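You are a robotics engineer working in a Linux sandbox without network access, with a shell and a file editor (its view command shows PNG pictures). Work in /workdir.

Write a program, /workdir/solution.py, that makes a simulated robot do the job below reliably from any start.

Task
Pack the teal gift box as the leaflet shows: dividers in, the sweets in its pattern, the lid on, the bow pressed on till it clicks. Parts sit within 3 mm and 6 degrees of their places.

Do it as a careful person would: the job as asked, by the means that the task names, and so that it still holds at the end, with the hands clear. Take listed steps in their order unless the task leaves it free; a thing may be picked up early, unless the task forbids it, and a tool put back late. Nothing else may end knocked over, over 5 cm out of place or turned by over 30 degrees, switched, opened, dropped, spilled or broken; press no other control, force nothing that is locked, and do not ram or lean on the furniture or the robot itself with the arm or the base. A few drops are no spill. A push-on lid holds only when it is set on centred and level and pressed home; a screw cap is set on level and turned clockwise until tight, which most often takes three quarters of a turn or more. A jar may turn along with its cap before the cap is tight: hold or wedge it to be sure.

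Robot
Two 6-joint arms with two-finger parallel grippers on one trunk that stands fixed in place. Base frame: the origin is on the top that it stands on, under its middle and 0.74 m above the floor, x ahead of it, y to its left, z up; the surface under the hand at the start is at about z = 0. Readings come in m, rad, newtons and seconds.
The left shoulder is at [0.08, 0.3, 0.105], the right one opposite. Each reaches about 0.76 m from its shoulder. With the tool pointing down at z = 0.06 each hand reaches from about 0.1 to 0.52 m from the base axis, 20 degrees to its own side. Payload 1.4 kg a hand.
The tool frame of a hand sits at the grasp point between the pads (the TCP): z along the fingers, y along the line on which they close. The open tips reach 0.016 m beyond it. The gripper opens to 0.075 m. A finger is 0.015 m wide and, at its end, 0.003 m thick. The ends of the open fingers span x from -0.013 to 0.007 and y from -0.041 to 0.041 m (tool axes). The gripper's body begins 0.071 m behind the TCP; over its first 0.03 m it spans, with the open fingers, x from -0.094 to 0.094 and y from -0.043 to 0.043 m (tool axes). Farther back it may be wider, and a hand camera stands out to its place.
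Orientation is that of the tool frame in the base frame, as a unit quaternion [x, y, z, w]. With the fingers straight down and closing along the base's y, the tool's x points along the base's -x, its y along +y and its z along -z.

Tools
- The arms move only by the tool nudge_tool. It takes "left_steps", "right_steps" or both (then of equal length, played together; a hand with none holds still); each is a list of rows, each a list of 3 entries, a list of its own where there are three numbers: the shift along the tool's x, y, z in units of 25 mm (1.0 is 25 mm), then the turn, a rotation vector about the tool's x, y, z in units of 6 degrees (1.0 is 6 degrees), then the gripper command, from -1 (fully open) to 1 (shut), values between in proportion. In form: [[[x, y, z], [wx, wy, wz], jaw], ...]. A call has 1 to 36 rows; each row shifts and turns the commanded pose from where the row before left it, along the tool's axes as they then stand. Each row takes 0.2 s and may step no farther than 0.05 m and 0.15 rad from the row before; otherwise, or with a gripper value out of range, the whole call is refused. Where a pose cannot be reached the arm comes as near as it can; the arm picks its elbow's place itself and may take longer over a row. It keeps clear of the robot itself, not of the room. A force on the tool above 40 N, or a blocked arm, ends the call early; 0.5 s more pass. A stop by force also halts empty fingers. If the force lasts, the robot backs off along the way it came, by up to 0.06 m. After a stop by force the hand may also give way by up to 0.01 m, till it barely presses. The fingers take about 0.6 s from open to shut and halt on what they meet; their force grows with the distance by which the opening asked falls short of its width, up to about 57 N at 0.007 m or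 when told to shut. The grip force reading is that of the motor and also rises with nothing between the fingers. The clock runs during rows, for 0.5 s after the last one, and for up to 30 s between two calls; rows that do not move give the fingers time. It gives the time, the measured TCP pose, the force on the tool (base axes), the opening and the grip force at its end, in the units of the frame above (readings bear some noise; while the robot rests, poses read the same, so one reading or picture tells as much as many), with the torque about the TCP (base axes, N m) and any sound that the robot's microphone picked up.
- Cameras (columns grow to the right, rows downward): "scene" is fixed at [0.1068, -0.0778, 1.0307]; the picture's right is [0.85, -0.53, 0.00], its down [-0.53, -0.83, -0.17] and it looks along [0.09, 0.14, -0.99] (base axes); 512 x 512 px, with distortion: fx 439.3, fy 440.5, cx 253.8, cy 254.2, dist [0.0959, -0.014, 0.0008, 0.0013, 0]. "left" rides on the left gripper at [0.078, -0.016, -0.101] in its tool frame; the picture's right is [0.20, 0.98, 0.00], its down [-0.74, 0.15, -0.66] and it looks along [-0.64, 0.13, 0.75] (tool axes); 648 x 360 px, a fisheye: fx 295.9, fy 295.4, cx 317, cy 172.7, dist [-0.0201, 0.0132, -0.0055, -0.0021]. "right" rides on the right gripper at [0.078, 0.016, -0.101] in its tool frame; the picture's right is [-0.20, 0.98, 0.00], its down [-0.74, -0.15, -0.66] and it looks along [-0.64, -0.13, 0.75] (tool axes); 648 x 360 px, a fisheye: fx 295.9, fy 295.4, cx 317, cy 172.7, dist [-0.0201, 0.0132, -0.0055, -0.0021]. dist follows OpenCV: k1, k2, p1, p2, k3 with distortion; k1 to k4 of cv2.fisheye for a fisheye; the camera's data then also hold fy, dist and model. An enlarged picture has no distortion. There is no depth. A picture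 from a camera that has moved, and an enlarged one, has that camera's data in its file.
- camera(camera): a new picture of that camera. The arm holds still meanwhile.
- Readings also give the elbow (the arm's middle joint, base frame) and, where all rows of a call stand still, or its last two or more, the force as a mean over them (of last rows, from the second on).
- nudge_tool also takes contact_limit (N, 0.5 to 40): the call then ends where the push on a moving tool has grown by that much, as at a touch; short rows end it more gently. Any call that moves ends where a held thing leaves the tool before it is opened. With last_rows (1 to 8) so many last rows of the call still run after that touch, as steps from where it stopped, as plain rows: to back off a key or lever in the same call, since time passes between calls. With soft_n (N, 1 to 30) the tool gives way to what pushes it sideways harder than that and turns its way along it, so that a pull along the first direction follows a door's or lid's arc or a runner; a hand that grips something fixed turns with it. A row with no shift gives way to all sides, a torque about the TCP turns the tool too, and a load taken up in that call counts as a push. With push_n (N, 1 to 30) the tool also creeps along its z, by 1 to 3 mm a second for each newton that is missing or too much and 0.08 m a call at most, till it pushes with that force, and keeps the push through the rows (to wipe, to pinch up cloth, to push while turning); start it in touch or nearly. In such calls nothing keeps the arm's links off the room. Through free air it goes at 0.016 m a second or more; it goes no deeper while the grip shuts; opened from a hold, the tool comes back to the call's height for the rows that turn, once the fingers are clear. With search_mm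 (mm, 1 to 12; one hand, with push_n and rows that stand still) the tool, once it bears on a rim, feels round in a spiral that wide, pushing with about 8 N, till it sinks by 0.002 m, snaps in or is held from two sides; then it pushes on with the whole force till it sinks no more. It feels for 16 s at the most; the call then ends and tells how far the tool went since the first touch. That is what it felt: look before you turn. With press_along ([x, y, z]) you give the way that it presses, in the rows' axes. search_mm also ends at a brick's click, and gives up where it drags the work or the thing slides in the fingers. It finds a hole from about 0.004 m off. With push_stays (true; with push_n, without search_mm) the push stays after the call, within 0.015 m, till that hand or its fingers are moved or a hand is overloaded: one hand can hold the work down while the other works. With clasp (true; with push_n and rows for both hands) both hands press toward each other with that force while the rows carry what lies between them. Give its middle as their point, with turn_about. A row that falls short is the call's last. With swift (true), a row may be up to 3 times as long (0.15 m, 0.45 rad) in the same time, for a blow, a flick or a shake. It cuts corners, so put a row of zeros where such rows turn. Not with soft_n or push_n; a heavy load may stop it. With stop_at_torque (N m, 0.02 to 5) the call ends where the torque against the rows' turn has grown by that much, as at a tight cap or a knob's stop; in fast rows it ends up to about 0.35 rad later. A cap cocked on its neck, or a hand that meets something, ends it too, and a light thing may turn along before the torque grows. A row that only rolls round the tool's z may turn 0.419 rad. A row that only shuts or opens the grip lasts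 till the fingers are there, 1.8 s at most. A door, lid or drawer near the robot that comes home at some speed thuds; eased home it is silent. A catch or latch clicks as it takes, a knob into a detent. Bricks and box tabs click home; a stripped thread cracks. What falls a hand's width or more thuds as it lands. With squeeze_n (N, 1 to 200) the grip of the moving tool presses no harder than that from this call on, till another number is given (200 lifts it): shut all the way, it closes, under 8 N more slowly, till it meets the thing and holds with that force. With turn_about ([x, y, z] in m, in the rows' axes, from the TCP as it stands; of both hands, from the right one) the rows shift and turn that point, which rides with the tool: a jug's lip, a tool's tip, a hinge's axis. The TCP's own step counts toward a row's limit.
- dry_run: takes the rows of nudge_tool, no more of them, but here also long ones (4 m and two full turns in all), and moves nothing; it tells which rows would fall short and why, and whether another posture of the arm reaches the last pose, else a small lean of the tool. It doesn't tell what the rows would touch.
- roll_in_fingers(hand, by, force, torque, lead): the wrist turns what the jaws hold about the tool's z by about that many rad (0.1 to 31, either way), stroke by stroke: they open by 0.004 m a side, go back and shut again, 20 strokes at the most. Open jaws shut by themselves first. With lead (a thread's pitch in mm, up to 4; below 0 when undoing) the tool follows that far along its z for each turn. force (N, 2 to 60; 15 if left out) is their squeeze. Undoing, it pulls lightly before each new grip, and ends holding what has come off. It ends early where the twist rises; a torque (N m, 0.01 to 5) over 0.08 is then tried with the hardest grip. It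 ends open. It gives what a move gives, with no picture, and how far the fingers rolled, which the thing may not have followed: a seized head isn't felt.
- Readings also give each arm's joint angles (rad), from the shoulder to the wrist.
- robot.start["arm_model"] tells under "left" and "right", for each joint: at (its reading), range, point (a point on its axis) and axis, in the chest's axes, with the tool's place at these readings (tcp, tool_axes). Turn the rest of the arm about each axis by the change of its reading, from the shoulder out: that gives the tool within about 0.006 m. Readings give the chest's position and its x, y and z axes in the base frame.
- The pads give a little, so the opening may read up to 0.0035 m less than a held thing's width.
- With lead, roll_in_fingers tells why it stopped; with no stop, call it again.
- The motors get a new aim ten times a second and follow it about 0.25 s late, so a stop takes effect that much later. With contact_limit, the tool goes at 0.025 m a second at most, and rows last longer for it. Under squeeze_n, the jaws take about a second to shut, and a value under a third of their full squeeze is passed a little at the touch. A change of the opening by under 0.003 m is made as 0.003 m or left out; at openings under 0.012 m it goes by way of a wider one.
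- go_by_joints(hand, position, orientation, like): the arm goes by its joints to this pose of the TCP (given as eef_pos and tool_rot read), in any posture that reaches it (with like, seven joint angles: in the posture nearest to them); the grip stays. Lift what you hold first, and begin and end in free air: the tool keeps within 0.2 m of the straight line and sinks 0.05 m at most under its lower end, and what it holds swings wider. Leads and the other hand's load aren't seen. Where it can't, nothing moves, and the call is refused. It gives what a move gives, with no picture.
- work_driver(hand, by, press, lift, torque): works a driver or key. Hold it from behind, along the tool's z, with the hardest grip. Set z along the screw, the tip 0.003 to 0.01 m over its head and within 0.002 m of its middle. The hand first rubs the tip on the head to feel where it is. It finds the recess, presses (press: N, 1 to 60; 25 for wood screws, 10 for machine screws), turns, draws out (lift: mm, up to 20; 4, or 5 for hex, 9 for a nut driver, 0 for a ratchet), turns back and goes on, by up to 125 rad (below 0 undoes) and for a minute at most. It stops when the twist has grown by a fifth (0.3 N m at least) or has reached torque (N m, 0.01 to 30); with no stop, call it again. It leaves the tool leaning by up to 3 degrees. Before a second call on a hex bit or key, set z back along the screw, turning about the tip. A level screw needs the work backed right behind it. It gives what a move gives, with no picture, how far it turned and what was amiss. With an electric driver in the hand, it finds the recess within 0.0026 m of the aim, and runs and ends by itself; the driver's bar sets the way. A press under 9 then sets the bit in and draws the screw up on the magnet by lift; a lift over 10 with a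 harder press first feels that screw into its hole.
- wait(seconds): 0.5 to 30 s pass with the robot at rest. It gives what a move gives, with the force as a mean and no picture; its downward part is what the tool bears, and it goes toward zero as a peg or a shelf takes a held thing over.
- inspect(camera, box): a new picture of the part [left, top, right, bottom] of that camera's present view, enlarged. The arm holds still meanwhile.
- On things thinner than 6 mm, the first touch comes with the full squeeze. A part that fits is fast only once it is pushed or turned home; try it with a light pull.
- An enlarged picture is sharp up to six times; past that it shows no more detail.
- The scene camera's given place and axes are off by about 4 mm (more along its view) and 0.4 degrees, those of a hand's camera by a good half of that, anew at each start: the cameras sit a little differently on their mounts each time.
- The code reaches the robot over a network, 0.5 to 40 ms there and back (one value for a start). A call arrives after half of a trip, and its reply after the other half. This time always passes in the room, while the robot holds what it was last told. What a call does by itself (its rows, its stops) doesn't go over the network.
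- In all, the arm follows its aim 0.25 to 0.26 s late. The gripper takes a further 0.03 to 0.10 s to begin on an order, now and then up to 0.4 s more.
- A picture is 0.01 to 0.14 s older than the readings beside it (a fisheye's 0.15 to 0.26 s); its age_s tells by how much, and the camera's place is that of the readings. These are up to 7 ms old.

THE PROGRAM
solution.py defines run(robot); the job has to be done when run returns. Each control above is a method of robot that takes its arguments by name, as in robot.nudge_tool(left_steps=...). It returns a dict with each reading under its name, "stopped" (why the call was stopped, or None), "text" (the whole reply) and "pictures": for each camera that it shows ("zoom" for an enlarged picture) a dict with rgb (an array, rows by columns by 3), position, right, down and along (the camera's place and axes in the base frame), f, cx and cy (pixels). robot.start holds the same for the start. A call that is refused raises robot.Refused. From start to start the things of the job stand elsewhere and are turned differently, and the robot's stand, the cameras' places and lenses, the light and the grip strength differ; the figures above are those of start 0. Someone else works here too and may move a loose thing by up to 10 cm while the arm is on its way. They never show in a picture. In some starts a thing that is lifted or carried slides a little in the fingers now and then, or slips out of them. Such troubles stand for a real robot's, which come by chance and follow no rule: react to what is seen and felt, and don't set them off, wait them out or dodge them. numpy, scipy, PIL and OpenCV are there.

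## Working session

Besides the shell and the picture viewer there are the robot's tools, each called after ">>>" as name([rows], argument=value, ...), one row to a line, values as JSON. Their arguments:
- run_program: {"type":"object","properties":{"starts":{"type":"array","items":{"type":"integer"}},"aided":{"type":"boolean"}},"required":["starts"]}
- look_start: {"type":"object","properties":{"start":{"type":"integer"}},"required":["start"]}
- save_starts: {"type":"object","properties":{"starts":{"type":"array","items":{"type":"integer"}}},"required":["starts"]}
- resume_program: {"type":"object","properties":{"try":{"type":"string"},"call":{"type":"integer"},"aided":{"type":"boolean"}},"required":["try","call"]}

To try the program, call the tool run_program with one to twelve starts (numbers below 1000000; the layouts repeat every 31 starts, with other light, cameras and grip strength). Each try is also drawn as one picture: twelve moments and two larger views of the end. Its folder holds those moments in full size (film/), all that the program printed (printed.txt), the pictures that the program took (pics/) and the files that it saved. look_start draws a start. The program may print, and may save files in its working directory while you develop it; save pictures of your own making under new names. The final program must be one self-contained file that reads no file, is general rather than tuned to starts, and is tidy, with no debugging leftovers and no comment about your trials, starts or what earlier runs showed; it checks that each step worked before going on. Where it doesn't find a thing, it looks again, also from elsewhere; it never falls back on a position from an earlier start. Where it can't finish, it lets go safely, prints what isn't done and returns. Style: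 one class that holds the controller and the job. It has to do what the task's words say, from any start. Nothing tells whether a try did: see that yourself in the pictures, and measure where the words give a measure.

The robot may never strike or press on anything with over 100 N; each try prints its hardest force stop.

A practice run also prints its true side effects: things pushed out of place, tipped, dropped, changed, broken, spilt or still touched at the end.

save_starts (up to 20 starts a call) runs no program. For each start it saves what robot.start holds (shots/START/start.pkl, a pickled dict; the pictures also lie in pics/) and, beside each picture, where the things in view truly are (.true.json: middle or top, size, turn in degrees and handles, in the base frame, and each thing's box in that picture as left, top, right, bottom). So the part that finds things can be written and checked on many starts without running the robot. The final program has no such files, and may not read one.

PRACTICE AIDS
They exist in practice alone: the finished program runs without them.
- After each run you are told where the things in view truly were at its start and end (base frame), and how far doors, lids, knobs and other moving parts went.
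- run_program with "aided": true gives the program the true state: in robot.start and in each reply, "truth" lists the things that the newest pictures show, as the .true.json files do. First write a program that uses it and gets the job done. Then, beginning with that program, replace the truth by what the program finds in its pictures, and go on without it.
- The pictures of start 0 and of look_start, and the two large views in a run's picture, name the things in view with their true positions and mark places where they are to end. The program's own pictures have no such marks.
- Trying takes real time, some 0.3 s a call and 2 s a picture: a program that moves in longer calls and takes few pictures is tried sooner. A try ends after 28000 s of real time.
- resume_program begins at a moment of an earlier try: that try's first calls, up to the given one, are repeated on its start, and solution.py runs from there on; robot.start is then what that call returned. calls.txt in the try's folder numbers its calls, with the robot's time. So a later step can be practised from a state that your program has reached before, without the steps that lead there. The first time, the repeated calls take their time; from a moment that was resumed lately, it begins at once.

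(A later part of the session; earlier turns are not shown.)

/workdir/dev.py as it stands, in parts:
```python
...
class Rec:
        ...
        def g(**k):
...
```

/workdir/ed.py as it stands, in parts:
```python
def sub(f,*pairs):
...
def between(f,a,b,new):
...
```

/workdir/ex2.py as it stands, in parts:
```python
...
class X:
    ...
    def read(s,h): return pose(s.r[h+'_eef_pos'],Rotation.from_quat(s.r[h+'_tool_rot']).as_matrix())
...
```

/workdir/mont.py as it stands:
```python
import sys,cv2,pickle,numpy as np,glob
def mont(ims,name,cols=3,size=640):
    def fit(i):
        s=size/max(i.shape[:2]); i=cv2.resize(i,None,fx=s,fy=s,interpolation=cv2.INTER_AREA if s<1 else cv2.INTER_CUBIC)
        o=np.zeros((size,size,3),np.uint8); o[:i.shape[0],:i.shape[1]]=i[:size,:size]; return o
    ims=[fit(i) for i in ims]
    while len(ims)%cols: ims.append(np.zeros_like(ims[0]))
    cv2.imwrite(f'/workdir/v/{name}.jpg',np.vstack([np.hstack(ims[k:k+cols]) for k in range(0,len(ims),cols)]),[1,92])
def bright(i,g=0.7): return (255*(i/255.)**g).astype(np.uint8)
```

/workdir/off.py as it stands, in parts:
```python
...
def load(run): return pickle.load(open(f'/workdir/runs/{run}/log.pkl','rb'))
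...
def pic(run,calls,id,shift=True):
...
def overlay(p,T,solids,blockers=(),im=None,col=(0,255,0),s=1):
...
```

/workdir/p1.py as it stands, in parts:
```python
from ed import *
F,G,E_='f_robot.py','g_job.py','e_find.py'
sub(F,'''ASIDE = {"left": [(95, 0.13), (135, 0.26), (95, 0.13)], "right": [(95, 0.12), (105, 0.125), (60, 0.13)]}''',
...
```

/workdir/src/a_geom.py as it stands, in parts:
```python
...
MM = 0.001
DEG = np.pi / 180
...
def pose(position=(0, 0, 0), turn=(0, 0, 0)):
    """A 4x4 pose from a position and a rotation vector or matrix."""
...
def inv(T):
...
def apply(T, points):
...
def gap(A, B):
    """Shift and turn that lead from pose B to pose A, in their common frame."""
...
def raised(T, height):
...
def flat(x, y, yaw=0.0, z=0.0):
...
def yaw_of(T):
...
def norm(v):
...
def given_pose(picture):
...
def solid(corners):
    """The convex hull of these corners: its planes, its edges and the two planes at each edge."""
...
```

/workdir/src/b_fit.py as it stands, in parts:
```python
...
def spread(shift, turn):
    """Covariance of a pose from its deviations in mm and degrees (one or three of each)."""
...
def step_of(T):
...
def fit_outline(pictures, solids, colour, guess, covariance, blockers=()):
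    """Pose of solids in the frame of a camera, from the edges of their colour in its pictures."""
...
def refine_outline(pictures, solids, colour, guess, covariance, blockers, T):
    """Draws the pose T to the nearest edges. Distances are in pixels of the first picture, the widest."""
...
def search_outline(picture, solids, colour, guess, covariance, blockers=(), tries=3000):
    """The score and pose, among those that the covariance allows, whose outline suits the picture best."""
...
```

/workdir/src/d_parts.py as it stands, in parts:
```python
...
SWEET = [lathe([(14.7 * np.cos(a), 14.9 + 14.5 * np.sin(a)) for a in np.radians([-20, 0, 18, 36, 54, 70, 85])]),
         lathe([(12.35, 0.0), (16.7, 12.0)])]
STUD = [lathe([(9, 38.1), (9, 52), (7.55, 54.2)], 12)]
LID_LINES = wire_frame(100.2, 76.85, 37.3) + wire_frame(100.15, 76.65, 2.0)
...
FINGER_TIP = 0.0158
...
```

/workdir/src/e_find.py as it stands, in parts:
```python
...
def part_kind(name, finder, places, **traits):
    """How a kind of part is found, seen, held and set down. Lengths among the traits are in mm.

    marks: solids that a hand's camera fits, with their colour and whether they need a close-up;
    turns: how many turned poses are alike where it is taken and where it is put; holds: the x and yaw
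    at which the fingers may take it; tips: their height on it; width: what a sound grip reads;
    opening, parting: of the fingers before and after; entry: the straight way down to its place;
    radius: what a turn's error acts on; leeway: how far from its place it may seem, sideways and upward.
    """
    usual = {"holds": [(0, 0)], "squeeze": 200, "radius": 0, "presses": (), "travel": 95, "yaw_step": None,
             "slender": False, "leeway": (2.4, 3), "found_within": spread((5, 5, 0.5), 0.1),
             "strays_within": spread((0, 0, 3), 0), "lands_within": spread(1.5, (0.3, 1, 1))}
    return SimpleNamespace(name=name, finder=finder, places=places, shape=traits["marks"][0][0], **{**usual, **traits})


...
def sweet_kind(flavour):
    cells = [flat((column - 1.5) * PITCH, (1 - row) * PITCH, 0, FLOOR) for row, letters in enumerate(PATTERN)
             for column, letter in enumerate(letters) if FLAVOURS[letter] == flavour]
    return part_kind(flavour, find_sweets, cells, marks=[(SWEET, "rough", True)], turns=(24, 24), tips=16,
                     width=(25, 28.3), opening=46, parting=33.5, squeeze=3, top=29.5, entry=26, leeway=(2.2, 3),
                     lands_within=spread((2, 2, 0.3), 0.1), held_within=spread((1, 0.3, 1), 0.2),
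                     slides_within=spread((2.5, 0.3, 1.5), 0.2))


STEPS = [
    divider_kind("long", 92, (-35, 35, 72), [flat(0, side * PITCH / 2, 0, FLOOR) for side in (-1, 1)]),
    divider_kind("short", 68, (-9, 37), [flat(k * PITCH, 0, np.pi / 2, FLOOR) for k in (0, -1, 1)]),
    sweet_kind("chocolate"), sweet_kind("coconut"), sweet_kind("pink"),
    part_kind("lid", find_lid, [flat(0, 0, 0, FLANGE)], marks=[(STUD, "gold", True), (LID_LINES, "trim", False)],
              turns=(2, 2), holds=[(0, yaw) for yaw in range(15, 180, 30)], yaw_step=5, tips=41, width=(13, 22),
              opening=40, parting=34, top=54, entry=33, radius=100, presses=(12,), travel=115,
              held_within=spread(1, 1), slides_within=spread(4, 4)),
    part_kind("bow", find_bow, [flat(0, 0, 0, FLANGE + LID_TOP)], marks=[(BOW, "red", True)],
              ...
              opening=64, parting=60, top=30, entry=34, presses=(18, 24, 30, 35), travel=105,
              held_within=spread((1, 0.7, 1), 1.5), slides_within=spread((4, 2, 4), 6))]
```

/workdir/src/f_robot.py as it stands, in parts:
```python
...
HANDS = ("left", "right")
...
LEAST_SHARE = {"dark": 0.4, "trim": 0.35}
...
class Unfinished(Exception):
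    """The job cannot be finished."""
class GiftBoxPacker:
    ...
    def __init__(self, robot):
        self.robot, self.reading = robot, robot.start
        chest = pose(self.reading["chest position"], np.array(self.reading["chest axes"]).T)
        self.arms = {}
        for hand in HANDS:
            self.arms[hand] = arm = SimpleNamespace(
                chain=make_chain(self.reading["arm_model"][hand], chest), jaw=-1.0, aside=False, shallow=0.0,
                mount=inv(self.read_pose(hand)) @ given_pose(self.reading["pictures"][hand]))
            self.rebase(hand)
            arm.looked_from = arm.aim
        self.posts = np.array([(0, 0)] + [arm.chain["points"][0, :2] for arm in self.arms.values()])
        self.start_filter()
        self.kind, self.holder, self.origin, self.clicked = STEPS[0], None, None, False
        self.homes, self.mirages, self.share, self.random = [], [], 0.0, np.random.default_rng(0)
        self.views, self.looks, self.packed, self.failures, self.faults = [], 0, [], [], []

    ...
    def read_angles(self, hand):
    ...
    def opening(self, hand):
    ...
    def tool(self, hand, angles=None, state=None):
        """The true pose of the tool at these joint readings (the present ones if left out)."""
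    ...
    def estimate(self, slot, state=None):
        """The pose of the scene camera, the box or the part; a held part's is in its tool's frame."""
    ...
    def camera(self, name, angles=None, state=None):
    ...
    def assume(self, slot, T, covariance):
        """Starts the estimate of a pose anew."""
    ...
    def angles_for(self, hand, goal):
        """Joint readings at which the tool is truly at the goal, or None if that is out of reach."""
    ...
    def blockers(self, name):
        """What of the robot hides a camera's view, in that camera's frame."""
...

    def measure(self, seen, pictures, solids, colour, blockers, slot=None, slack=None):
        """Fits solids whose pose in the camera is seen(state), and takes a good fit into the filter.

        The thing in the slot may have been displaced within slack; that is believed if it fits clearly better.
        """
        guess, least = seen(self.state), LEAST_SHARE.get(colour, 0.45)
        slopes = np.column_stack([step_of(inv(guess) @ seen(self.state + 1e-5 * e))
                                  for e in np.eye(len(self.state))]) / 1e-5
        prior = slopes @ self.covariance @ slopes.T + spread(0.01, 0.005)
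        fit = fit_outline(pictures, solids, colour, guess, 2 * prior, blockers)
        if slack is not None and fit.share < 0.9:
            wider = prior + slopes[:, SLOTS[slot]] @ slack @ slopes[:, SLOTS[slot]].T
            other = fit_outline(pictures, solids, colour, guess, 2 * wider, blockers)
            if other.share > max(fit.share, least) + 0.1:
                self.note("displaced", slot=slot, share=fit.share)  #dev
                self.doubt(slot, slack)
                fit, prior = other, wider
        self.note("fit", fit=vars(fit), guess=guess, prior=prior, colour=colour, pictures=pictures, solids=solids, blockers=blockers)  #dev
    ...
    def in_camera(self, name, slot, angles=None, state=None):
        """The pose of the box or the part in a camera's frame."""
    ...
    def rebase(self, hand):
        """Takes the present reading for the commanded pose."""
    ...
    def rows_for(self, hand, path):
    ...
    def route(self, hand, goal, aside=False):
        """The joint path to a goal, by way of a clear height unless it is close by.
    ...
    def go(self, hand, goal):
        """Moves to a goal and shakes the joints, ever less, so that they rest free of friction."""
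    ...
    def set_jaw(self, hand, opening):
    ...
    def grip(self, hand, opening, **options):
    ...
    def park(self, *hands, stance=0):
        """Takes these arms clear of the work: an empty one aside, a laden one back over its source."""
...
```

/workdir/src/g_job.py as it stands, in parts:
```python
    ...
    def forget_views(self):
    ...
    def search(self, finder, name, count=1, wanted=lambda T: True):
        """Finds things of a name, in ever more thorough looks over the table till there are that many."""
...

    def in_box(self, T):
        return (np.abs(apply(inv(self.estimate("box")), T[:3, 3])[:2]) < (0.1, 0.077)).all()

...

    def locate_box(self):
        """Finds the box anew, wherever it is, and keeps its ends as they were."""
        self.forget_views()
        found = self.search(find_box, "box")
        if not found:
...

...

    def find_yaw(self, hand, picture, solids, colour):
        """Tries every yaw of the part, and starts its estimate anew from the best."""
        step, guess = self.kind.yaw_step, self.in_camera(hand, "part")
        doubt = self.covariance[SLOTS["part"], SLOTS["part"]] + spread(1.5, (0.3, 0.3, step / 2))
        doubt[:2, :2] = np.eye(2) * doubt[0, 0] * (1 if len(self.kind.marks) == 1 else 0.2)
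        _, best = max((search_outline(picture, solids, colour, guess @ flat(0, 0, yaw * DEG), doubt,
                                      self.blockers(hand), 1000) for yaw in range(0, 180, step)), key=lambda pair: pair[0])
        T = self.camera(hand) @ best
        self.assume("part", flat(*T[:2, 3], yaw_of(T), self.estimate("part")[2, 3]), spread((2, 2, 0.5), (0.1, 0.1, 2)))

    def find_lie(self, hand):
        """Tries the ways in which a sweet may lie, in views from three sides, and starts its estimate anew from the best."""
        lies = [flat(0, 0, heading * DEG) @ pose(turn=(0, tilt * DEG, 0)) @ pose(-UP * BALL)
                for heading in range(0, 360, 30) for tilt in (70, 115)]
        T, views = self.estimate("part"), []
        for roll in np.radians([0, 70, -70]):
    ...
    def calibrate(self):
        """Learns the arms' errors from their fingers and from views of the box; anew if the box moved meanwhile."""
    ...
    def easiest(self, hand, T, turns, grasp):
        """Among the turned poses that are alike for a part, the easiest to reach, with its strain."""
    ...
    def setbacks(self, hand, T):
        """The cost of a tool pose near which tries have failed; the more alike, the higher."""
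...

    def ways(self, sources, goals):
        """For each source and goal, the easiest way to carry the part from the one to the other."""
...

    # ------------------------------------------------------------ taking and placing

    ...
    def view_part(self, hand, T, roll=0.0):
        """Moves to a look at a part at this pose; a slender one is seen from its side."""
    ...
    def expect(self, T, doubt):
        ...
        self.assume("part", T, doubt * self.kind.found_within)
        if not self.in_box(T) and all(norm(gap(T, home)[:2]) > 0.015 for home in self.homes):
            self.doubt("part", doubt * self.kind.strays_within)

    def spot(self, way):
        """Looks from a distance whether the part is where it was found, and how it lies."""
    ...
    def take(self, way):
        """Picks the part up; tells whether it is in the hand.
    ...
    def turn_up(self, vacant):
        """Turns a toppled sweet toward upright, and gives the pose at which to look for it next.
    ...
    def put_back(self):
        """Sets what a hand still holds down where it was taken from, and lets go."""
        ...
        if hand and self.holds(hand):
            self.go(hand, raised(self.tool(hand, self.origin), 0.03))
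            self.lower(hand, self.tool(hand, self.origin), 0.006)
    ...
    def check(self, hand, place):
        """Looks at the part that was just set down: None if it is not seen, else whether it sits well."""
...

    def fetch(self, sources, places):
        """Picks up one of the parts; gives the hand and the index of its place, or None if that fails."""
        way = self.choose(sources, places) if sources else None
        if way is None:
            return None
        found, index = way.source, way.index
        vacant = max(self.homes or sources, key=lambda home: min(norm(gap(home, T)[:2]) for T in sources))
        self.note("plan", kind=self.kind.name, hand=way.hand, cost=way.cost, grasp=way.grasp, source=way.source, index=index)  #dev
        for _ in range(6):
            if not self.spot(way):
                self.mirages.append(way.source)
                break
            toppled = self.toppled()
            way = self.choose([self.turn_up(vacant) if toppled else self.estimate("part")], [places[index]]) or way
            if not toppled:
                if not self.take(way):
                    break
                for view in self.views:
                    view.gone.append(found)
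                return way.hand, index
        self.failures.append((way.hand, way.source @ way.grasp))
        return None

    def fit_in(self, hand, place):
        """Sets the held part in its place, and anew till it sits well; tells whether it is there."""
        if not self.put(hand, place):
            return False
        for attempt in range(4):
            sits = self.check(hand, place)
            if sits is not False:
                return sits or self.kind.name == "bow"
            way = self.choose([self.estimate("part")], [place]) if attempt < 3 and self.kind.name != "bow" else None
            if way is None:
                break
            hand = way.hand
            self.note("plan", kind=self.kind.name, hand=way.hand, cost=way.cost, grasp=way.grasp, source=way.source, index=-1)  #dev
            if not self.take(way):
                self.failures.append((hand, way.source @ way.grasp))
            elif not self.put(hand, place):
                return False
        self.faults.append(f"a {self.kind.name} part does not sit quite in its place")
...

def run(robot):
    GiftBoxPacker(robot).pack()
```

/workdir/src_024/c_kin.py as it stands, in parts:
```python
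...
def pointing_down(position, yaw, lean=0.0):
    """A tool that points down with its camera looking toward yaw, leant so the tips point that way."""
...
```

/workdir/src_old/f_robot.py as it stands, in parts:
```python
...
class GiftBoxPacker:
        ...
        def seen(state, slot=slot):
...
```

```bash
cd /workdir; cat > t56.py <<'E'
exec(open('off.py').read())
import time
run='024_start76';calls,notes,_=load(run);ims=[]
F=[(n,k) for n,t,k in notes if t=='fit' and n>=573]
for (n,k),(m,k2) in zip(F[::2],F[1::2]):
    p=pic(run,calls,k['pictures'][0]);w=pic(run,calls,k2['pictures'][0]);B=[solid(c) for c in k['blockers']];B2=[solid(c) for c in k2['blockers']][:8]
    C=given_pose(p)
    guess=k['guess']@pose((0,0,.012));prior=k['prior']+spread((3,3,10),(6,6,0))
    t=time.time();f=fit_outline([p],STUD,'gold',guess,2*prior,B)
    noise=np.linalg.inv(f.information+1e-6*np.linalg.inv(prior))+spread(.15,.1)
    post=prior-prior@np.linalg.solve(prior+noise,prior)
    R=[]
    for yaw in range(0,180,5):
        Z=flat(0,0,yaw*DEG);A=np.kron(np.eye(2),Z[:3,:3]);d=A.T@post@A+spread(1,(.5,.5,2.5))
        R.append((*search_outline(w,LID_LINES,'trim',f.pose@Z,2*d,B2,1000),d,f.pose@Z))
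    R.sort(key=lambda r:-r[0])
    G=[refine_outline([w],LID_LINES,'trim',r[3],2*r[2],B2,r[1]) for r in R[:4]];g=max(G,key=lambda g:g.share)
    T=C@g.pose;S=C@f.pose
    print(n,'stud %.2f'%f.share,S[:3,3]*1e3,S[:2,2]/DEG,'sd',np.sqrt(np.diag(post))[2:5]/(MM,DEG,DEG),'|',[round(x.share,2) for x in G],T[:3,3]*1e3,T[:2,2]/DEG,round(yaw_of(T)/DEG%180),'%.1fs'%(time.time()-t))
    ims+=[overlay(p,f.pose,STUD,B),overlay(w,g.pose,LID_LINES,B2)]
mont(ims,'a',4,430)
E
python t56.py
```

```text
573 stud 1.00 [364.9 278.6  17. ] [9.5 2.7] sd [0.5 1.5 1. ] | [0.48, 0.48, 0.49, 0.48] [364.2 278.9  18.5] [8.6 4.1] 93 2.7s
585 stud 1.00 [366.3 276.8  17.3] [8.8 3.4] sd [0.5 1.  1.6] | [0.7, 0.7, 0.7, 0.7] [365.1 277.3  18.4] [9.6 2.8] 94 2.5s
597 stud 1.00 [367.5 275.7  17.3] [8.8 3.2] sd [0.4 0.5 1.7] | [0.74, 0.74, 0.74, 0.75] [366.1 275.7  18.1] [9.4 3.3] 94 2.6s
609 stud 1.00 [369.9 275.8  17.2] [7.8 2.8] sd [0.4 0.8 1.7] | [0.76, 0.76, 0.76, 0.76] [368.  274.9  18. ] [9.3 3.4] 94 2.6s
612 stud 1.00 [369.1 273.2  17.2] [8.8 2.7] sd [0.5 1.5 0.9] | [0.68, 0.68, 0.68, 0.67] [367.8 272.9  17.7] [8.9 3.5] 94 2.6s
624 stud 1.00 [370.7 276.4  17. ] [8.1 2.5] sd [0.4 1.4 1.3] | [0.4, 0.45, 0.4, 0.37] [369.2 273.   19.9] [10.4  3.4] 94 2.6s
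```

View /workdir/v/a.jpg

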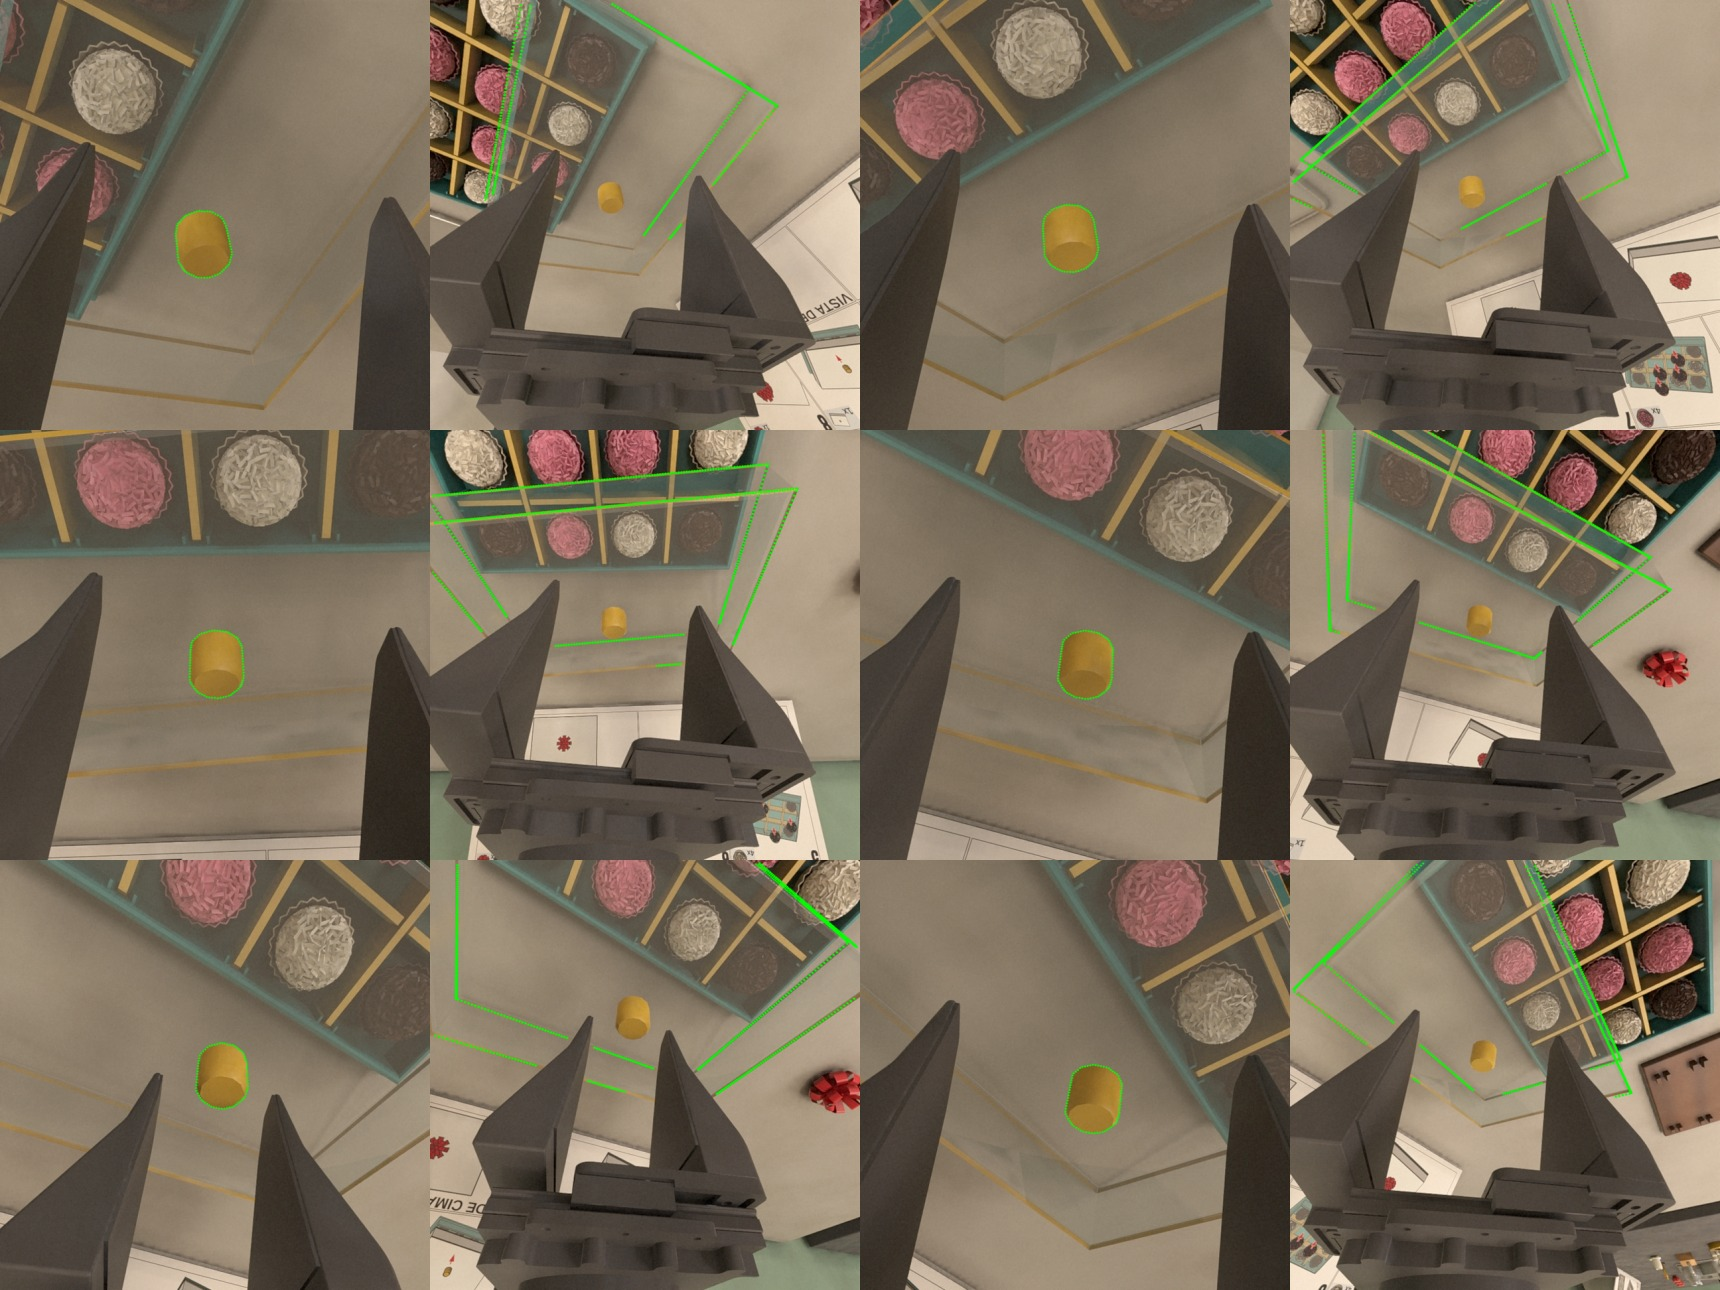

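```bash
cd /workdir; cat > t.py <<'E'
from ed import *
sub('f_robot.py','''    def measure(self, seen,''','''    def forecast(self, seen):
        """The pose seen(state), its slopes along the state, and its covariance."""
        guess = seen(self.state)
        slopes = np.column_stack([step_of(inv(guess) @ seen(self.state + 1e-5 * e))
                                  for e in np.eye(len(self.state))]) / 1e-5
        return guess, slopes, slopes @ self.covariance @ slopes.T + spread(0.01, 0.005)

    def measure(self, seen,''','''        guess, least = seen(self.state), LEAST_SHARE.get(colour, 0.45)
        slopes = np.column_stack([step_of(inv(guess) @ seen(self.state + 1e-5 * e))
                                  for e in np.eye(len(self.state))]) / 1e-5
        prior = slopes @ self.covariance @ slopes.T + spread(0.01, 0.005)
''','''        (guess, slopes, prior), least = self.forecast(seen), LEAST_SHARE.get(colour, 0.45)
''','''        self.homes, self.mirages, self.share, self.random = [], [], 0.0, np.random.default_rng(0)
''','''        self.homes, self.mirages, self.lost, self.rest, self.upset = [], [], [], None, False
        self.share, self.random = 0.0, np.random.default_rng(0)
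''')
between('g_job.py','    def find_yaw(','    def find_lie','''    def find_yaw(self, hand, picture, solids, colour):
        """Tries every yaw of the part, and starts its estimate anew from the best."""
        step, angles, tries = self.kind.yaw_step, self.read_angles(hand), []
        guess, _, prior = self.forecast(lambda state: self.in_camera(hand, "part", angles, state))
        for turn in (flat(0, 0, yaw * DEG) for yaw in range(0, 180, step)):
            axes = np.kron(np.eye(2), turn[:3, :3])
            doubt = 2 * axes.T @ prior @ axes + spread(1.4, (0.5, 0.5, step / 2))
            tries.append(search_outline(picture, solids, colour, guess @ turn, doubt, self.blockers(hand), 1000))
        T = self.camera(hand) @ max(tries, key=lambda pair: pair[0])[1]
        if self.strayed(T):
            self.assume("part", T, spread(2, 2))
        else:
            self.assume("part", flat(*T[:2, 3], yaw_of(T)), spread((2, 2, 0.5), (0.1, 0.1, 2)))

''')
between('g_job.py','    def in_box(','    def locate_box','''    def in_box(self, T, margin=0.0):
        return (np.abs(apply(inv(self.estimate("box")), T[:3, 3])[:2]) - margin < (0.1, 0.077)).all()

    def strayed(self, T):
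        """Whether a part lies elsewhere than those of its kind first did."""
        return bool(self.homes) and all(norm(gap(T, home)[:2]) > 0.015 for home in self.homes)

    def perched(self, T):
        """Whether a part at this pose may have fallen onto the box."""
        return bool(self.lost) and self.strayed(T) and self.in_box(T, self.kind.perch[0] * MM)

    def loose_parts(self, count):
        """Where parts of the present kind lie that are not yet packed; any that fell into the box come first.

        What is found at the robot's own feet, or where two close looks showed nothing, is no part.
        """
        def unpacked(T):
            if norm(self.posts - T[:2, 3]).min() < 0.075 or sum(norm(gap(T, M)[:2]) < 0.02 for M in self.mirages) > 1:
                return False
            if self.kind.shape is not SWEET:
                return not self.in_box(T) or (self.perched(T) and not self.kind.slender)
            return all(norm(gap(self.estimate("box") @ place, T)[:2]) > 0.025
                       for kind, place in self.packed if kind.shape is SWEET)

        found = self.search(self.kind.finder, self.kind.name, count, unpacked) or list(filter(unpacked, self.lost))
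        found = [raised(T, self.perched(T) * self.kind.perch[1] * MM) for T in found]
        return [T for T in found if self.in_box(T) and self.setbacks(None, T) < 4] or found

''')
sub('g_job.py','''        if not self.in_box(T) and all(norm(gap(T, home)[:2]) > 0.015 for home in self.homes):
''','''        if self.strayed(T) and not (self.kind.shape is SWEET and self.in_box(T)):
''')
between('g_job.py','    def fetch(','def run(robot)','''    def fetch(self, sources, places):
        """Picks up one of the parts; gives the way by which it goes to one of the places, or None if that fails."""
        way = self.choose(sources, places) if sources else None
        if way is None:
            return None
        found, place = way.source, way.place
        vacant = max(self.homes or sources, key=lambda home: min(norm(gap(home, T)[:2]) for T in sources))
        self.note("plan", kind=self.kind.name, hand=way.hand, cost=way.cost, grasp=way.grasp, source=way.source, index=place[:2, 3] * 1e3)  #dev
        for _ in range(6):
            if not self.spot(way):
                self.mirages.append(way.source)
                break
            toppled = self.toppled()
            way = self.choose([self.turn_up(vacant) if toppled else self.estimate("part")], [place]) or way
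            if not toppled:
                if not self.take(way):
                    break
                for view in self.views:
                    view.gone.append(found)
                return way
        self.failures.append((way.hand, way.source @ way.grasp))
        return None

    def true_up(self, hand, place):
        """Checks the part that stands at a place, and sets it anew till it sits well; tells whether it is there."""
        for attempt in range(4):
            sits = self.check(hand, place)
            if sits is None and self.kind.name != "bow":
                return False
            way = None if sits is not False or attempt == 3 or self.kind.name == "bow" else self.choose([self.estimate("part")], [place])
            if way is None:
                break
            hand = way.hand
            self.note("plan", kind=self.kind.name, hand=way.hand, cost=way.cost, grasp=way.grasp, source=way.source, index=-1)  #dev
            if not self.take(way):
                self.failures.append((hand, way.source @ way.grasp))
            elif not self.put(hand, place):
                return False
        if sits is False:
            self.faults.append(f"a {self.kind.name} part does not sit quite in its place")
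        self.packed.append((self.kind, inv(self.estimate("box")) @ self.estimate("part")))
        return True

    def give_up_part(self):
        """Frees the hand after a failed try, and notes where a part was last known to be."""
        self.put_back()
        self.lost, self.upset = [flat(*self.estimate("part")[:2, 3])], True

    def review(self):
        """Looks at each packed sweet again after something has fallen, and sets right those that were knocked."""
        self.upset = False
        for index in [k for k, (kind, _) in enumerate(self.packed) if kind.shape is SWEET][::-1]:
            self.kind, at = self.packed.pop(index)
            place = min(self.kind.places, key=lambda cell: norm(gap(cell, at)[:2]))
            way = self.choose([self.estimate("box") @ place], [place])
            self.go(way.hand, raised(way.source @ way.grasp, 0.03))
            self.assume("part", self.estimate("box") @ at, self.kind.lands_within)
            if not self.true_up(way.hand, place):
                self.give_up_part()

    def open_places(self, kind):
        return [place for place in kind.places
                if all(other is not kind or norm(gap(place, at)[:2]) > 0.02 for other, at in self.packed)]

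    def pack_one(self):
        """Brings a part of the present kind to one of its places; tells whether it did.

        A lid that fell onto the box is first laid back where it lay before, so that the sweets can be seen.
        """
        places = self.open_places(self.kind)
        sources = self.loose_parts(len(places))
        lifting_off = self.kind.name == "lid" and any(map(self.perched, sources))
        way = self.fetch(sources, [inv(self.estimate("box")) @ self.rest] if lifting_off else places)
        if way is None:
            return False
        if lifting_off:
            self.origin = self.angles_for(way.hand, way.goal @ way.grasp)
            self.put_back()
            self.lost = []
            return False
        self.rest = way.source
        if self.put(way.hand, way.place) and self.true_up(way.hand, way.place):
            return True
        self.give_up_part()
        return False

    def pack_all(self, kind):
        """Brings a part of this kind to each of its open places; leaves off where the sweets must be seen to first."""
        self.kind, self.failures, self.mirages, self.homes, self.lost = kind, [], [], [], []
        self.homes = self.loose_parts(len(self.open_places(kind)))
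        for _ in range(2 * len(kind.places) + 6):
            if kind.name == "lid" and self.upset and not any(map(self.perched, self.loose_parts(1))):
                return self.review()
            if not self.pack_one():
                self.note("failed")  #dev
                self.forget_views()
            if not self.open_places(kind):
                return
        raise Unfinished(f"{len(self.open_places(kind))} of the {kind.name} parts could not be placed")

    def pack(self):
        """Does the whole job; where it cannot, it lets go and says what is left undone."""
        try:
            self.calibrate()
            for kind in STEPS * 4:
                if kind is next(filter(self.open_places, STEPS), None):
                    self.pack_all(kind)
        except (Unfinished, self.robot.Refused) as trouble:
            self.faults.append(str(trouble))
            for hand in HANDS:
                self.rebase(hand)
            self.put_back()
        self.park(*HANDS)
        self.faults += [f"{kind.name} not packed" for kind in filter(self.open_places, STEPS)]
        print("Not done: " + "; ".join(self.faults) if self.faults else "The gift box is packed.")


''')
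between('g_job.py','    def ways(','    # ------------------------------------------------------------ taking','''    def ways(self, sources, places):
        """For each source and each place in the box's frame, the easiest way to carry the part there."""
        kind = self.kind
        ways = [[SimpleNamespace(cost=np.inf) for _ in places] for _ in sources]
        for lean, hand, (x, yaw) in itertools.product(np.radians([0, 10, -10, 19, -19, 27]), HANDS, kind.holds):
            toll = 1.5 * abs(lean) + 0.006 * max(0, x)
            if max(way.cost for row in ways for way in row) < toll or (lean < 0 and x > 50):
                continue
            low_end = pose((3 * MM * np.sign(lean), 0, FINGER_TIP))
            grasp = pointing_down((x * MM, 0, kind.tips * MM), yaw * DEG, lean) @ inv(low_end)
            picks = [self.easiest(hand, T, kind.turns[0], grasp) for T in sources]
            puts = [self.easiest(hand, self.estimate("box") @ place, kind.turns[1], grasp) for place in places]
            for (i, pick), (j, put) in itertools.product(enumerate(picks), enumerate(puts)):
                cost = pick[0] + put[0] + toll + 2 * norm(gap(pick[1], put[1])[3:]) * (kind.name == "lid")
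                if cost < ways[i][j].cost:
                    ways[i][j] = SimpleNamespace(cost=cost, hand=hand, grasp=grasp, source=pick[1], goal=put[1],
                                                 place=places[j])
        return ways

    def choose(self, sources, places):
        """The way to the first place that can be served, with the parts shared out best; None if none can."""
        ways = self.ways(sources, places)
        costs = np.minimum([[way.cost for way in row] for row in ways], 100)
        pairs = [(j, i) for i, j in zip(*optimize.linear_sum_assignment(costs)) if costs[i, j] < 100]
        return ways[min(pairs)[1]][min(pairs)[0]] if pairs else None

''')
sub('e_find.py','''"strays_within": spread((0, 0, 3), 0), ''','''"strays_within": spread((0, 0, 3), 0), "perch": (0, 0), ''',
'''              held_within=spread(1, 1), slides_within=spread(4, 4)),''','''              held_within=spread(1, 1), slides_within=spread(4, 4), strays_within=spread((6, 6, 12), (6, 6, 0)),
              perch=(100, 17)),''','''              held_within=spread((1, 0.7, 1), 1.5), slides_within=spread((4, 2, 4), 6))]''','''              held_within=spread((1, 0.7, 1), 1.5), slides_within=spread((4, 2, 4), 6),
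              strays_within=spread((5, 5, 4), (2, 2, 0)), perch=(0, 42))]''',
'''how far from its place it may seem, sideways and upward.
''','''how far from its place it may seem, sideways and upward;
    perch: how far beside the box a fallen part may still rest on it, and how high it then lies.
''')
E
python t.py; python build.py
```

```text
1885 lines
```

```bash
cd /workdir; cat > t.py <<'E'
from ed import *
sub('f_robot.py','self.homes, self.mirages, self.lost, self.rest, self.upset = [], [], [], None, False','self.homes, self.mirages, self.lost, self.upset = [], [], [], False')
sub('g_job.py','''        if self.strayed(T) and not (self.kind.shape is SWEET and self.in_box(T)):''','''        if self.perched(T) or (self.strayed(T) and not self.in_box(T)):''',
'''            self.go(hand, raised(self.tool(hand, self.origin), 0.03))''','''            self.go(hand, raised(self.tool(hand, self.origin), 0.04))''',
'''            way = self.choose([self.estimate("box") @ place], [place])
            self.go(way.hand, raised(way.source @ way.grasp, 0.03))
            self.assume("part", self.estimate("box") @ at, self.kind.lands_within)
            if not self.true_up(way.hand, place):
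''','''            T = self.estimate("box") @ at
            hand = "left" if T[1, 3] > 0 else "right"
            self.view_part(hand, T)
            self.assume("part", T, self.kind.lands_within)
            if not self.true_up(hand, place):
''','STEPS * 4','STEPS * 6')
between('g_job.py','        lifting_off = ','    def pack_all','''        lifting_off = self.kind.name == "lid" and any(map(self.perched, sources))
        way = self.fetch(sources, [inv(self.estimate("box")) @ self.homes[0]] if lifting_off else places)
        if way is None:
            return False
        if lifting_off:
            self.origin = self.angles_for(way.hand, way.goal @ way.grasp)
        else:
            if self.kind.name == "lid":
                self.homes = [way.source]
            if self.put(way.hand, way.place) and self.true_up(way.hand, way.place):
                return True
        self.give_up_part()
        return False

''')
sub('e_find.py','''                     slides_within=spread((2.5, 0.3, 1.5), 0.2))''','''                     slides_within=spread((2.5, 0.3, 1.5), 0.2), strays_within=spread((2, 2, 6), 0), perch=(0, 6))''')
E
python t.py
cat > e14.py <<'E'


def experiment(p):
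    """whole job; one part of each kind in DROP is let go on its way"""
    rnd=np.random.default_rng(int(p.robot.start['left_eef_pos'][0]*1e5));put=p.put;done=set();nth={k:rnd.integers(1,5) for k in DROP}
    def dropping(hand,place):
        if p.kind.name in DROP and p.kind.name not in done and len(p.open_places(p.kind))<=nth[p.kind.name]:
            done.add(p.kind.name)
            goal=p.easiest(hand,p.estimate('box')@place,p.kind.turns[1],inv(p.estimate('part')))[1]@inv(p.estimate('part'))
            path=p.route(hand,raised(goal,.057));k=max(2,int(len(path)*rnd.uniform(*DROP[p.kind.name])))
            rows=p.rows_for(hand,path[:k]);p.set_jaw(hand,p.opening(hand)+.008)
            for r in rows[-3:]: r[2]=p.arms[hand].jaw
            for a in range(0,len(rows),36): p.reading=p.robot.nudge_tool(**{hand+'_steps':rows[a:a+36]},squeeze_n=200 if a+36>=len(rows) else p.kind.squeeze)
            p.rebase(hand);p.grip(hand,0,squeeze_n=p.kind.squeeze)
            tr=p.robot.camera(camera='scene').get('truth',[]);c=p.tool(hand)[:3,3]
            p.note('dropped',at=c*1e3,box=apply(inv(p.estimate('box')),c)*1e3,t=[(np.array(t['centre'])*1e3,t['tilt']) for t in tr if p.kind.name in t['name'] and (t['tilt']>3 or t['centre'][2]>.022)])
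            return False
        return put(hand,place)
    p.put=dropping
    p.pack()
DROP={'chocolate':(.6,.9),'coconut':(.6,.9),'lid':(.3,.9),'bow':(.3,.9)}
E
sed -i "s/p.note('dropped',at=c\*1e3,box=/p.note('dropped',at=c*1e3,inbox=/" e14.py; python build.py e14.py
```

```text
1906 lines
```

>>> run_program(starts=[116,118,112,114], aided=true)

```text
start 116: the program ran to its end; ended at 2912 s after 1441 calls; force stops 0; side effects: none; picture: runs/032_start116/film.png
truly, at the start (base frame, m): teal gift box middle [0.244, 0.012, 0.013], turned -178.0 degrees; long divider middle [0.17, 0.307, 0.017], turned -115.0 degrees; long divider middle [0.201, 0.292, 0.017], turned -115.0 degrees; short divider middle [0.233, 0.277, 0.017], turned -115.0 degrees; short divider middle [0.265, 0.263, 0.017], turned -115.0 degrees; short divider middle [0.296, 0.248, 0.017], turned -115.0 degrees; chocolate sweet middle [0.356, -0.18, 0.019], turned -95.0 degrees; chocolate sweet middle [0.35, -0.239, 0.019], turned -58.0 degrees; chocolate sweet middle [0.345, -0.299, 0.019], turned -21.0 degrees; chocolate sweet middle [0.34, -0.359, 0.019], turned 16.0 degrees; coconut sweet middle [0.416, -0.185, 0.019], turned -58.0 degrees; coconut sweet middle [0.41, -0.245, 0.019], turned -21.0 degrees; coconut sweet middle [0.405, -0.305, 0.019], turned 16.0 degrees; coconut sweet middle [0.4, -0.364, 0.019], turned 53.0 degrees; pink sweet middle [0.475, -0.19, 0.019], turned -21.0 degrees; pink sweet middle [0.47, -0.25, 0.019], turned 16.0 degrees
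truly, at the end (base frame, m): teal gift box middle [0.246, 0.013, 0.013], turned -178.0 degrees; long divider middle [0.245, 0.036, 0.014], turned -178.0 degrees; long divider middle [0.246, -0.01, 0.014], turned -178.0 degrees; short divider middle [0.293, 0.015, 0.014], turned 92.0 degrees; short divider middle [0.245, 0.013, 0.014], turned 92.0 degrees; short divider middle [0.199, 0.011, 0.014], turned 92.0 degrees; chocolate sweet middle [0.316, 0.062, 0.02], turned -17.0 degrees; chocolate sweet middle [0.176, -0.036, 0.02], turned 18.0 degrees; chocolate sweet middle [0.174, 0.058, 0.02], turned 73.0 degrees; chocolate sweet middle [0.319, -0.032, 0.02], turned 34.0 degrees; coconut sweet middle [0.271, -0.032, 0.02], turned 145.0 degrees; coconut sweet middle [0.175, 0.01, 0.02], turned 103.0 degrees; coconut sweet middle [0.222, 0.058, 0.02], turned 17.0 degrees; coconut sweet middle [0.316, 0.014, 0.02], turned -153.0 degrees; pink sweet middle [0.268, 0.059, 0.02], turned 56.0 degrees; pink sweet middle [0.222, 0.012, 0.02], turned -28.0 degrees
The gift box is packed.
real 3430 s cpu 284

start 118: the program ran to its end; ended at 2278 s after 935 calls; force stops 0; side effects: none; picture: runs/032_start118/film.png
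truly, at the start (base frame, m): teal gift box middle [0.285, 0.126, 0.013], turned 92.0 degrees; long divider middle [0.168, 0.41, 0.017], turned -103.0 degrees; long divider middle [0.203, 0.403, 0.017], turned -103.0 degrees; short divider middle [0.237, 0.395, 0.017], turned -103.0 degrees; short divider middle [0.271, 0.387, 0.017], turned -103.0 degrees; short divider middle [0.305, 0.38, 0.017], turned -103.0 degrees; chocolate sweet middle [0.177, -0.099, 0.019], turned -84.0 degrees; chocolate sweet middle [0.183, -0.158, 0.019], turned -47.0 degrees; chocolate sweet middle [0.189, -0.218, 0.019], turned -10.0 degrees; chocolate sweet middle [0.194, -0.278, 0.019], turned 27.0 degrees; coconut sweet middle [0.237, -0.093, 0.019], turned -47.0 degrees; coconut sweet middle [0.243, -0.153, 0.019], turned -10.0 degrees; coconut sweet middle [0.248, -0.212, 0.019], turned 27.0 degrees; coconut sweet middle [0.254, -0.272, 0.019], turned 64.0 degrees; pink sweet middle [0.297, -0.087, 0.019], turned -10.0 degrees; pink sweet middle [0.302, -0.147, 0.019], turned 27.0 degrees
truly, at the end (base frame, m): teal gift box middle [0.285, 0.122, 0.013], turned 96.0 degrees; long divider middle [0.262, 0.119, 0.014], turned 96.0 degrees; long divider middle [0.309, 0.124, 0.014], turned 96.0 degrees; short divider middle [0.28, 0.169, 0.014], turned -174.0 degrees; short divider middle [0.29, 0.075, 0.014], turned -174.0 degrees; short divider middle [0.286, 0.122, 0.014], turned -174.0 degrees; chocolate sweet middle [0.326, 0.197, 0.02], turned -95.0 degrees; chocolate sweet middle [0.329, 0.107, 0.019], turned -8.0 degrees; chocolate sweet middle [0.339, 0.058, 0.02], turned 85.0 degrees; chocolate sweet middle [0.194, -0.278, 0.019], turned 27.0 degrees; coconut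 sweet middle [0.237, -0.093, 0.019], turned -47.0 degrees; coconut sweet middle [0.243, -0.153, 0.019], turned -10.0 degrees; coconut sweet middle [0.248, -0.212, 0.019], turned 27.0 degrees; coconut sweet middle [0.254, -0.272, 0.019], turned 64.0 degrees; pink sweet middle [0.297, -0.087, 0.019], turned -10.0 degrees; pink sweet middle [0.302, -0.147, 0.019], turned 27.0 degrees
Not done: 2 of the chocolate parts could not be placed; chocolate not packed; coconut not packed; pink not packed; lid not packed; bow not packed
real 2269 s cpu 256

start 112: the program ran to its end; ended at 436 s after 281 calls; force stops 0; side effects: none; picture: runs/032_start112/film.png
truly, at the start (base frame, m): teal gift box middle [0.246, 0.337, 0.013], turned 89.0 degrees; long divider middle [0.212, 0.617, 0.017], turned -108.0 degrees; long divider middle [0.245, 0.606, 0.017], turned -108.0 degrees; short divider middle [0.278, 0.596, 0.017], turned -108.0 degrees; short divider middle [0.312, 0.585, 0.017], turned -108.0 degrees; short divider middle [0.345, 0.574, 0.017], turned -108.0 degrees; chocolate sweet middle [0.138, 0.137, 0.019], turned -84.0 degrees; chocolate sweet middle [0.144, 0.077, 0.019], turned -47.0 degrees; chocolate sweet middle [0.15, 0.018, 0.019], turned -10.0 degrees; chocolate sweet middle [0.156, -0.042, 0.019], turned 27.0 degrees; coconut sweet middle [0.198, 0.143, 0.019], turned -47.0 degrees; coconut sweet middle [0.204, 0.083, 0.019], turned -10.0 degrees; coconut sweet middle [0.21, 0.024, 0.019], turned 27.0 degrees; coconut sweet middle [0.216, -0.036, 0.019], turned 64.0 degrees; pink sweet middle [0.258, 0.149, 0.019], turned -10.0 degrees; pink sweet middle [0.264, 0.089, 0.019], turned 27.0 degrees
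truly, at the end (base frame, m): teal gift box middle [0.186, 0.318, 0.013], turned 89.0 degrees; long divider middle [0.21, 0.318, 0.014], turned 89.0 degrees; long divider middle [0.163, 0.318, 0.014], turned -91.0 degrees; short divider middle [0.186, 0.318, 0.014], turned 179.0 degrees; short divider middle [0.187, 0.365, 0.014], turned 179.0 degrees; short divider middle [0.345, 0.574, 0.017], turned -108.0 degrees; chocolate sweet middle [0.138, 0.137, 0.019], turned -84.0 degrees; chocolate sweet middle [0.144, 0.077, 0.019], turned -47.0 degrees; chocolate sweet middle [0.15, 0.018, 0.019], turned -10.0 degrees; chocolate sweet middle [0.156, -0.042, 0.019], turned 27.0 degrees; coconut sweet middle [0.198, 0.143, 0.019], turned -47.0 degrees; coconut sweet middle [0.204, 0.083, 0.019], turned -10.0 degrees; coconut sweet middle [0.21, 0.024, 0.019], turned 27.0 degrees; coconut sweet middle [0.216, -0.036, 0.019], turned 64.0 degrees; pink sweet middle [0.258, 0.149, 0.019], turned -10.0 degrees; pink sweet middle [0.264, 0.089, 0.019], turned 27.0 degrees
Not done: 1 of the short parts could not be placed; short not packed; chocolate not packed; coconut not packed; pink not packed; lid not packed; bow not packed
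real 619 s cpu 47

start 114: the program ran to its end; ended at 1843 s after 778 calls; force stops 0; side effects: none; picture: runs/032_start114/film.png
truly, at the start (base frame, m): teal gift box middle [0.162, -0.065, 0.013], turned 98.0 degrees; long divider middle [0.179, 0.202, 0.017], turned -80.0 degrees; long divider middle [0.213, 0.208, 0.017], turned -80.0 degrees; short divider middle [0.248, 0.214, 0.017], turned -80.0 degrees; short divider middle [0.282, 0.221, 0.017], turned -80.0 degrees; short divider middle [0.317, 0.227, 0.017], turned -80.0 degrees; chocolate sweet middle [0.305, -0.236, 0.019], turned -109.0 degrees; chocolate sweet middle [0.286, -0.293, 0.019], turned -72.0 degrees; chocolate sweet middle [0.267, -0.35, 0.019], turned -35.0 degrees; chocolate sweet middle [0.247, -0.407, 0.019], turned 2.0 degrees; coconut sweet middle [0.362, -0.255, 0.019], turned -72.0 degrees; coconut sweet middle [0.343, -0.312, 0.019], turned -35.0 degrees; coconut sweet middle [0.323, -0.369, 0.019], turned 2.0 degrees; coconut sweet middle [0.304, -0.426, 0.019], turned 39.0 degrees; pink sweet middle [0.419, -0.274, 0.019], turned -35.0 degrees; pink sweet middle [0.399, -0.331, 0.019], turned 2.0 degrees
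truly, at the end (base frame, m): teal gift box middle [0.162, -0.068, 0.013], turned 98.0 degrees; long divider middle [0.139, -0.071, 0.014], turned -82.0 degrees; long divider middle [0.185, -0.065, 0.014], turned -82.0 degrees; short divider middle [0.162, -0.068, 0.014], turned 8.0 degrees; short divider middle [0.155, -0.021, 0.014], turned -172.0 degrees; short divider middle [0.168, -0.115, 0.014], turned -172.0 degrees; chocolate sweet middle [0.127, -0.144, 0.02], turned -106.0 degrees; chocolate sweet middle [0.219, -0.131, 0.02], turned -19.0 degrees; chocolate sweet middle [0.267, -0.35, 0.019], turned -35.0 degrees; chocolate sweet middle [0.161, -0.053, 0.02], turned -166.0 degrees; coconut sweet middle [0.362, -0.255, 0.019], turned -72.0 degrees; coconut sweet middle [0.343, -0.312, 0.019], turned -35.0 degrees; coconut sweet middle [0.323, -0.369, 0.019], turned 2.0 degrees; coconut sweet middle [0.304, -0.426, 0.019], turned 39.0 degrees; pink sweet middle [0.419, -0.274, 0.019], turned -35.0 degrees; pink sweet middle [0.399, -0.331, 0.019], turned 2.0 degrees
Not done: 1 of the chocolate parts could not be placed; chocolate not packed; coconut not packed; pink not packed; lid not packed; bow not packed
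real 1889 s cpu 181
```

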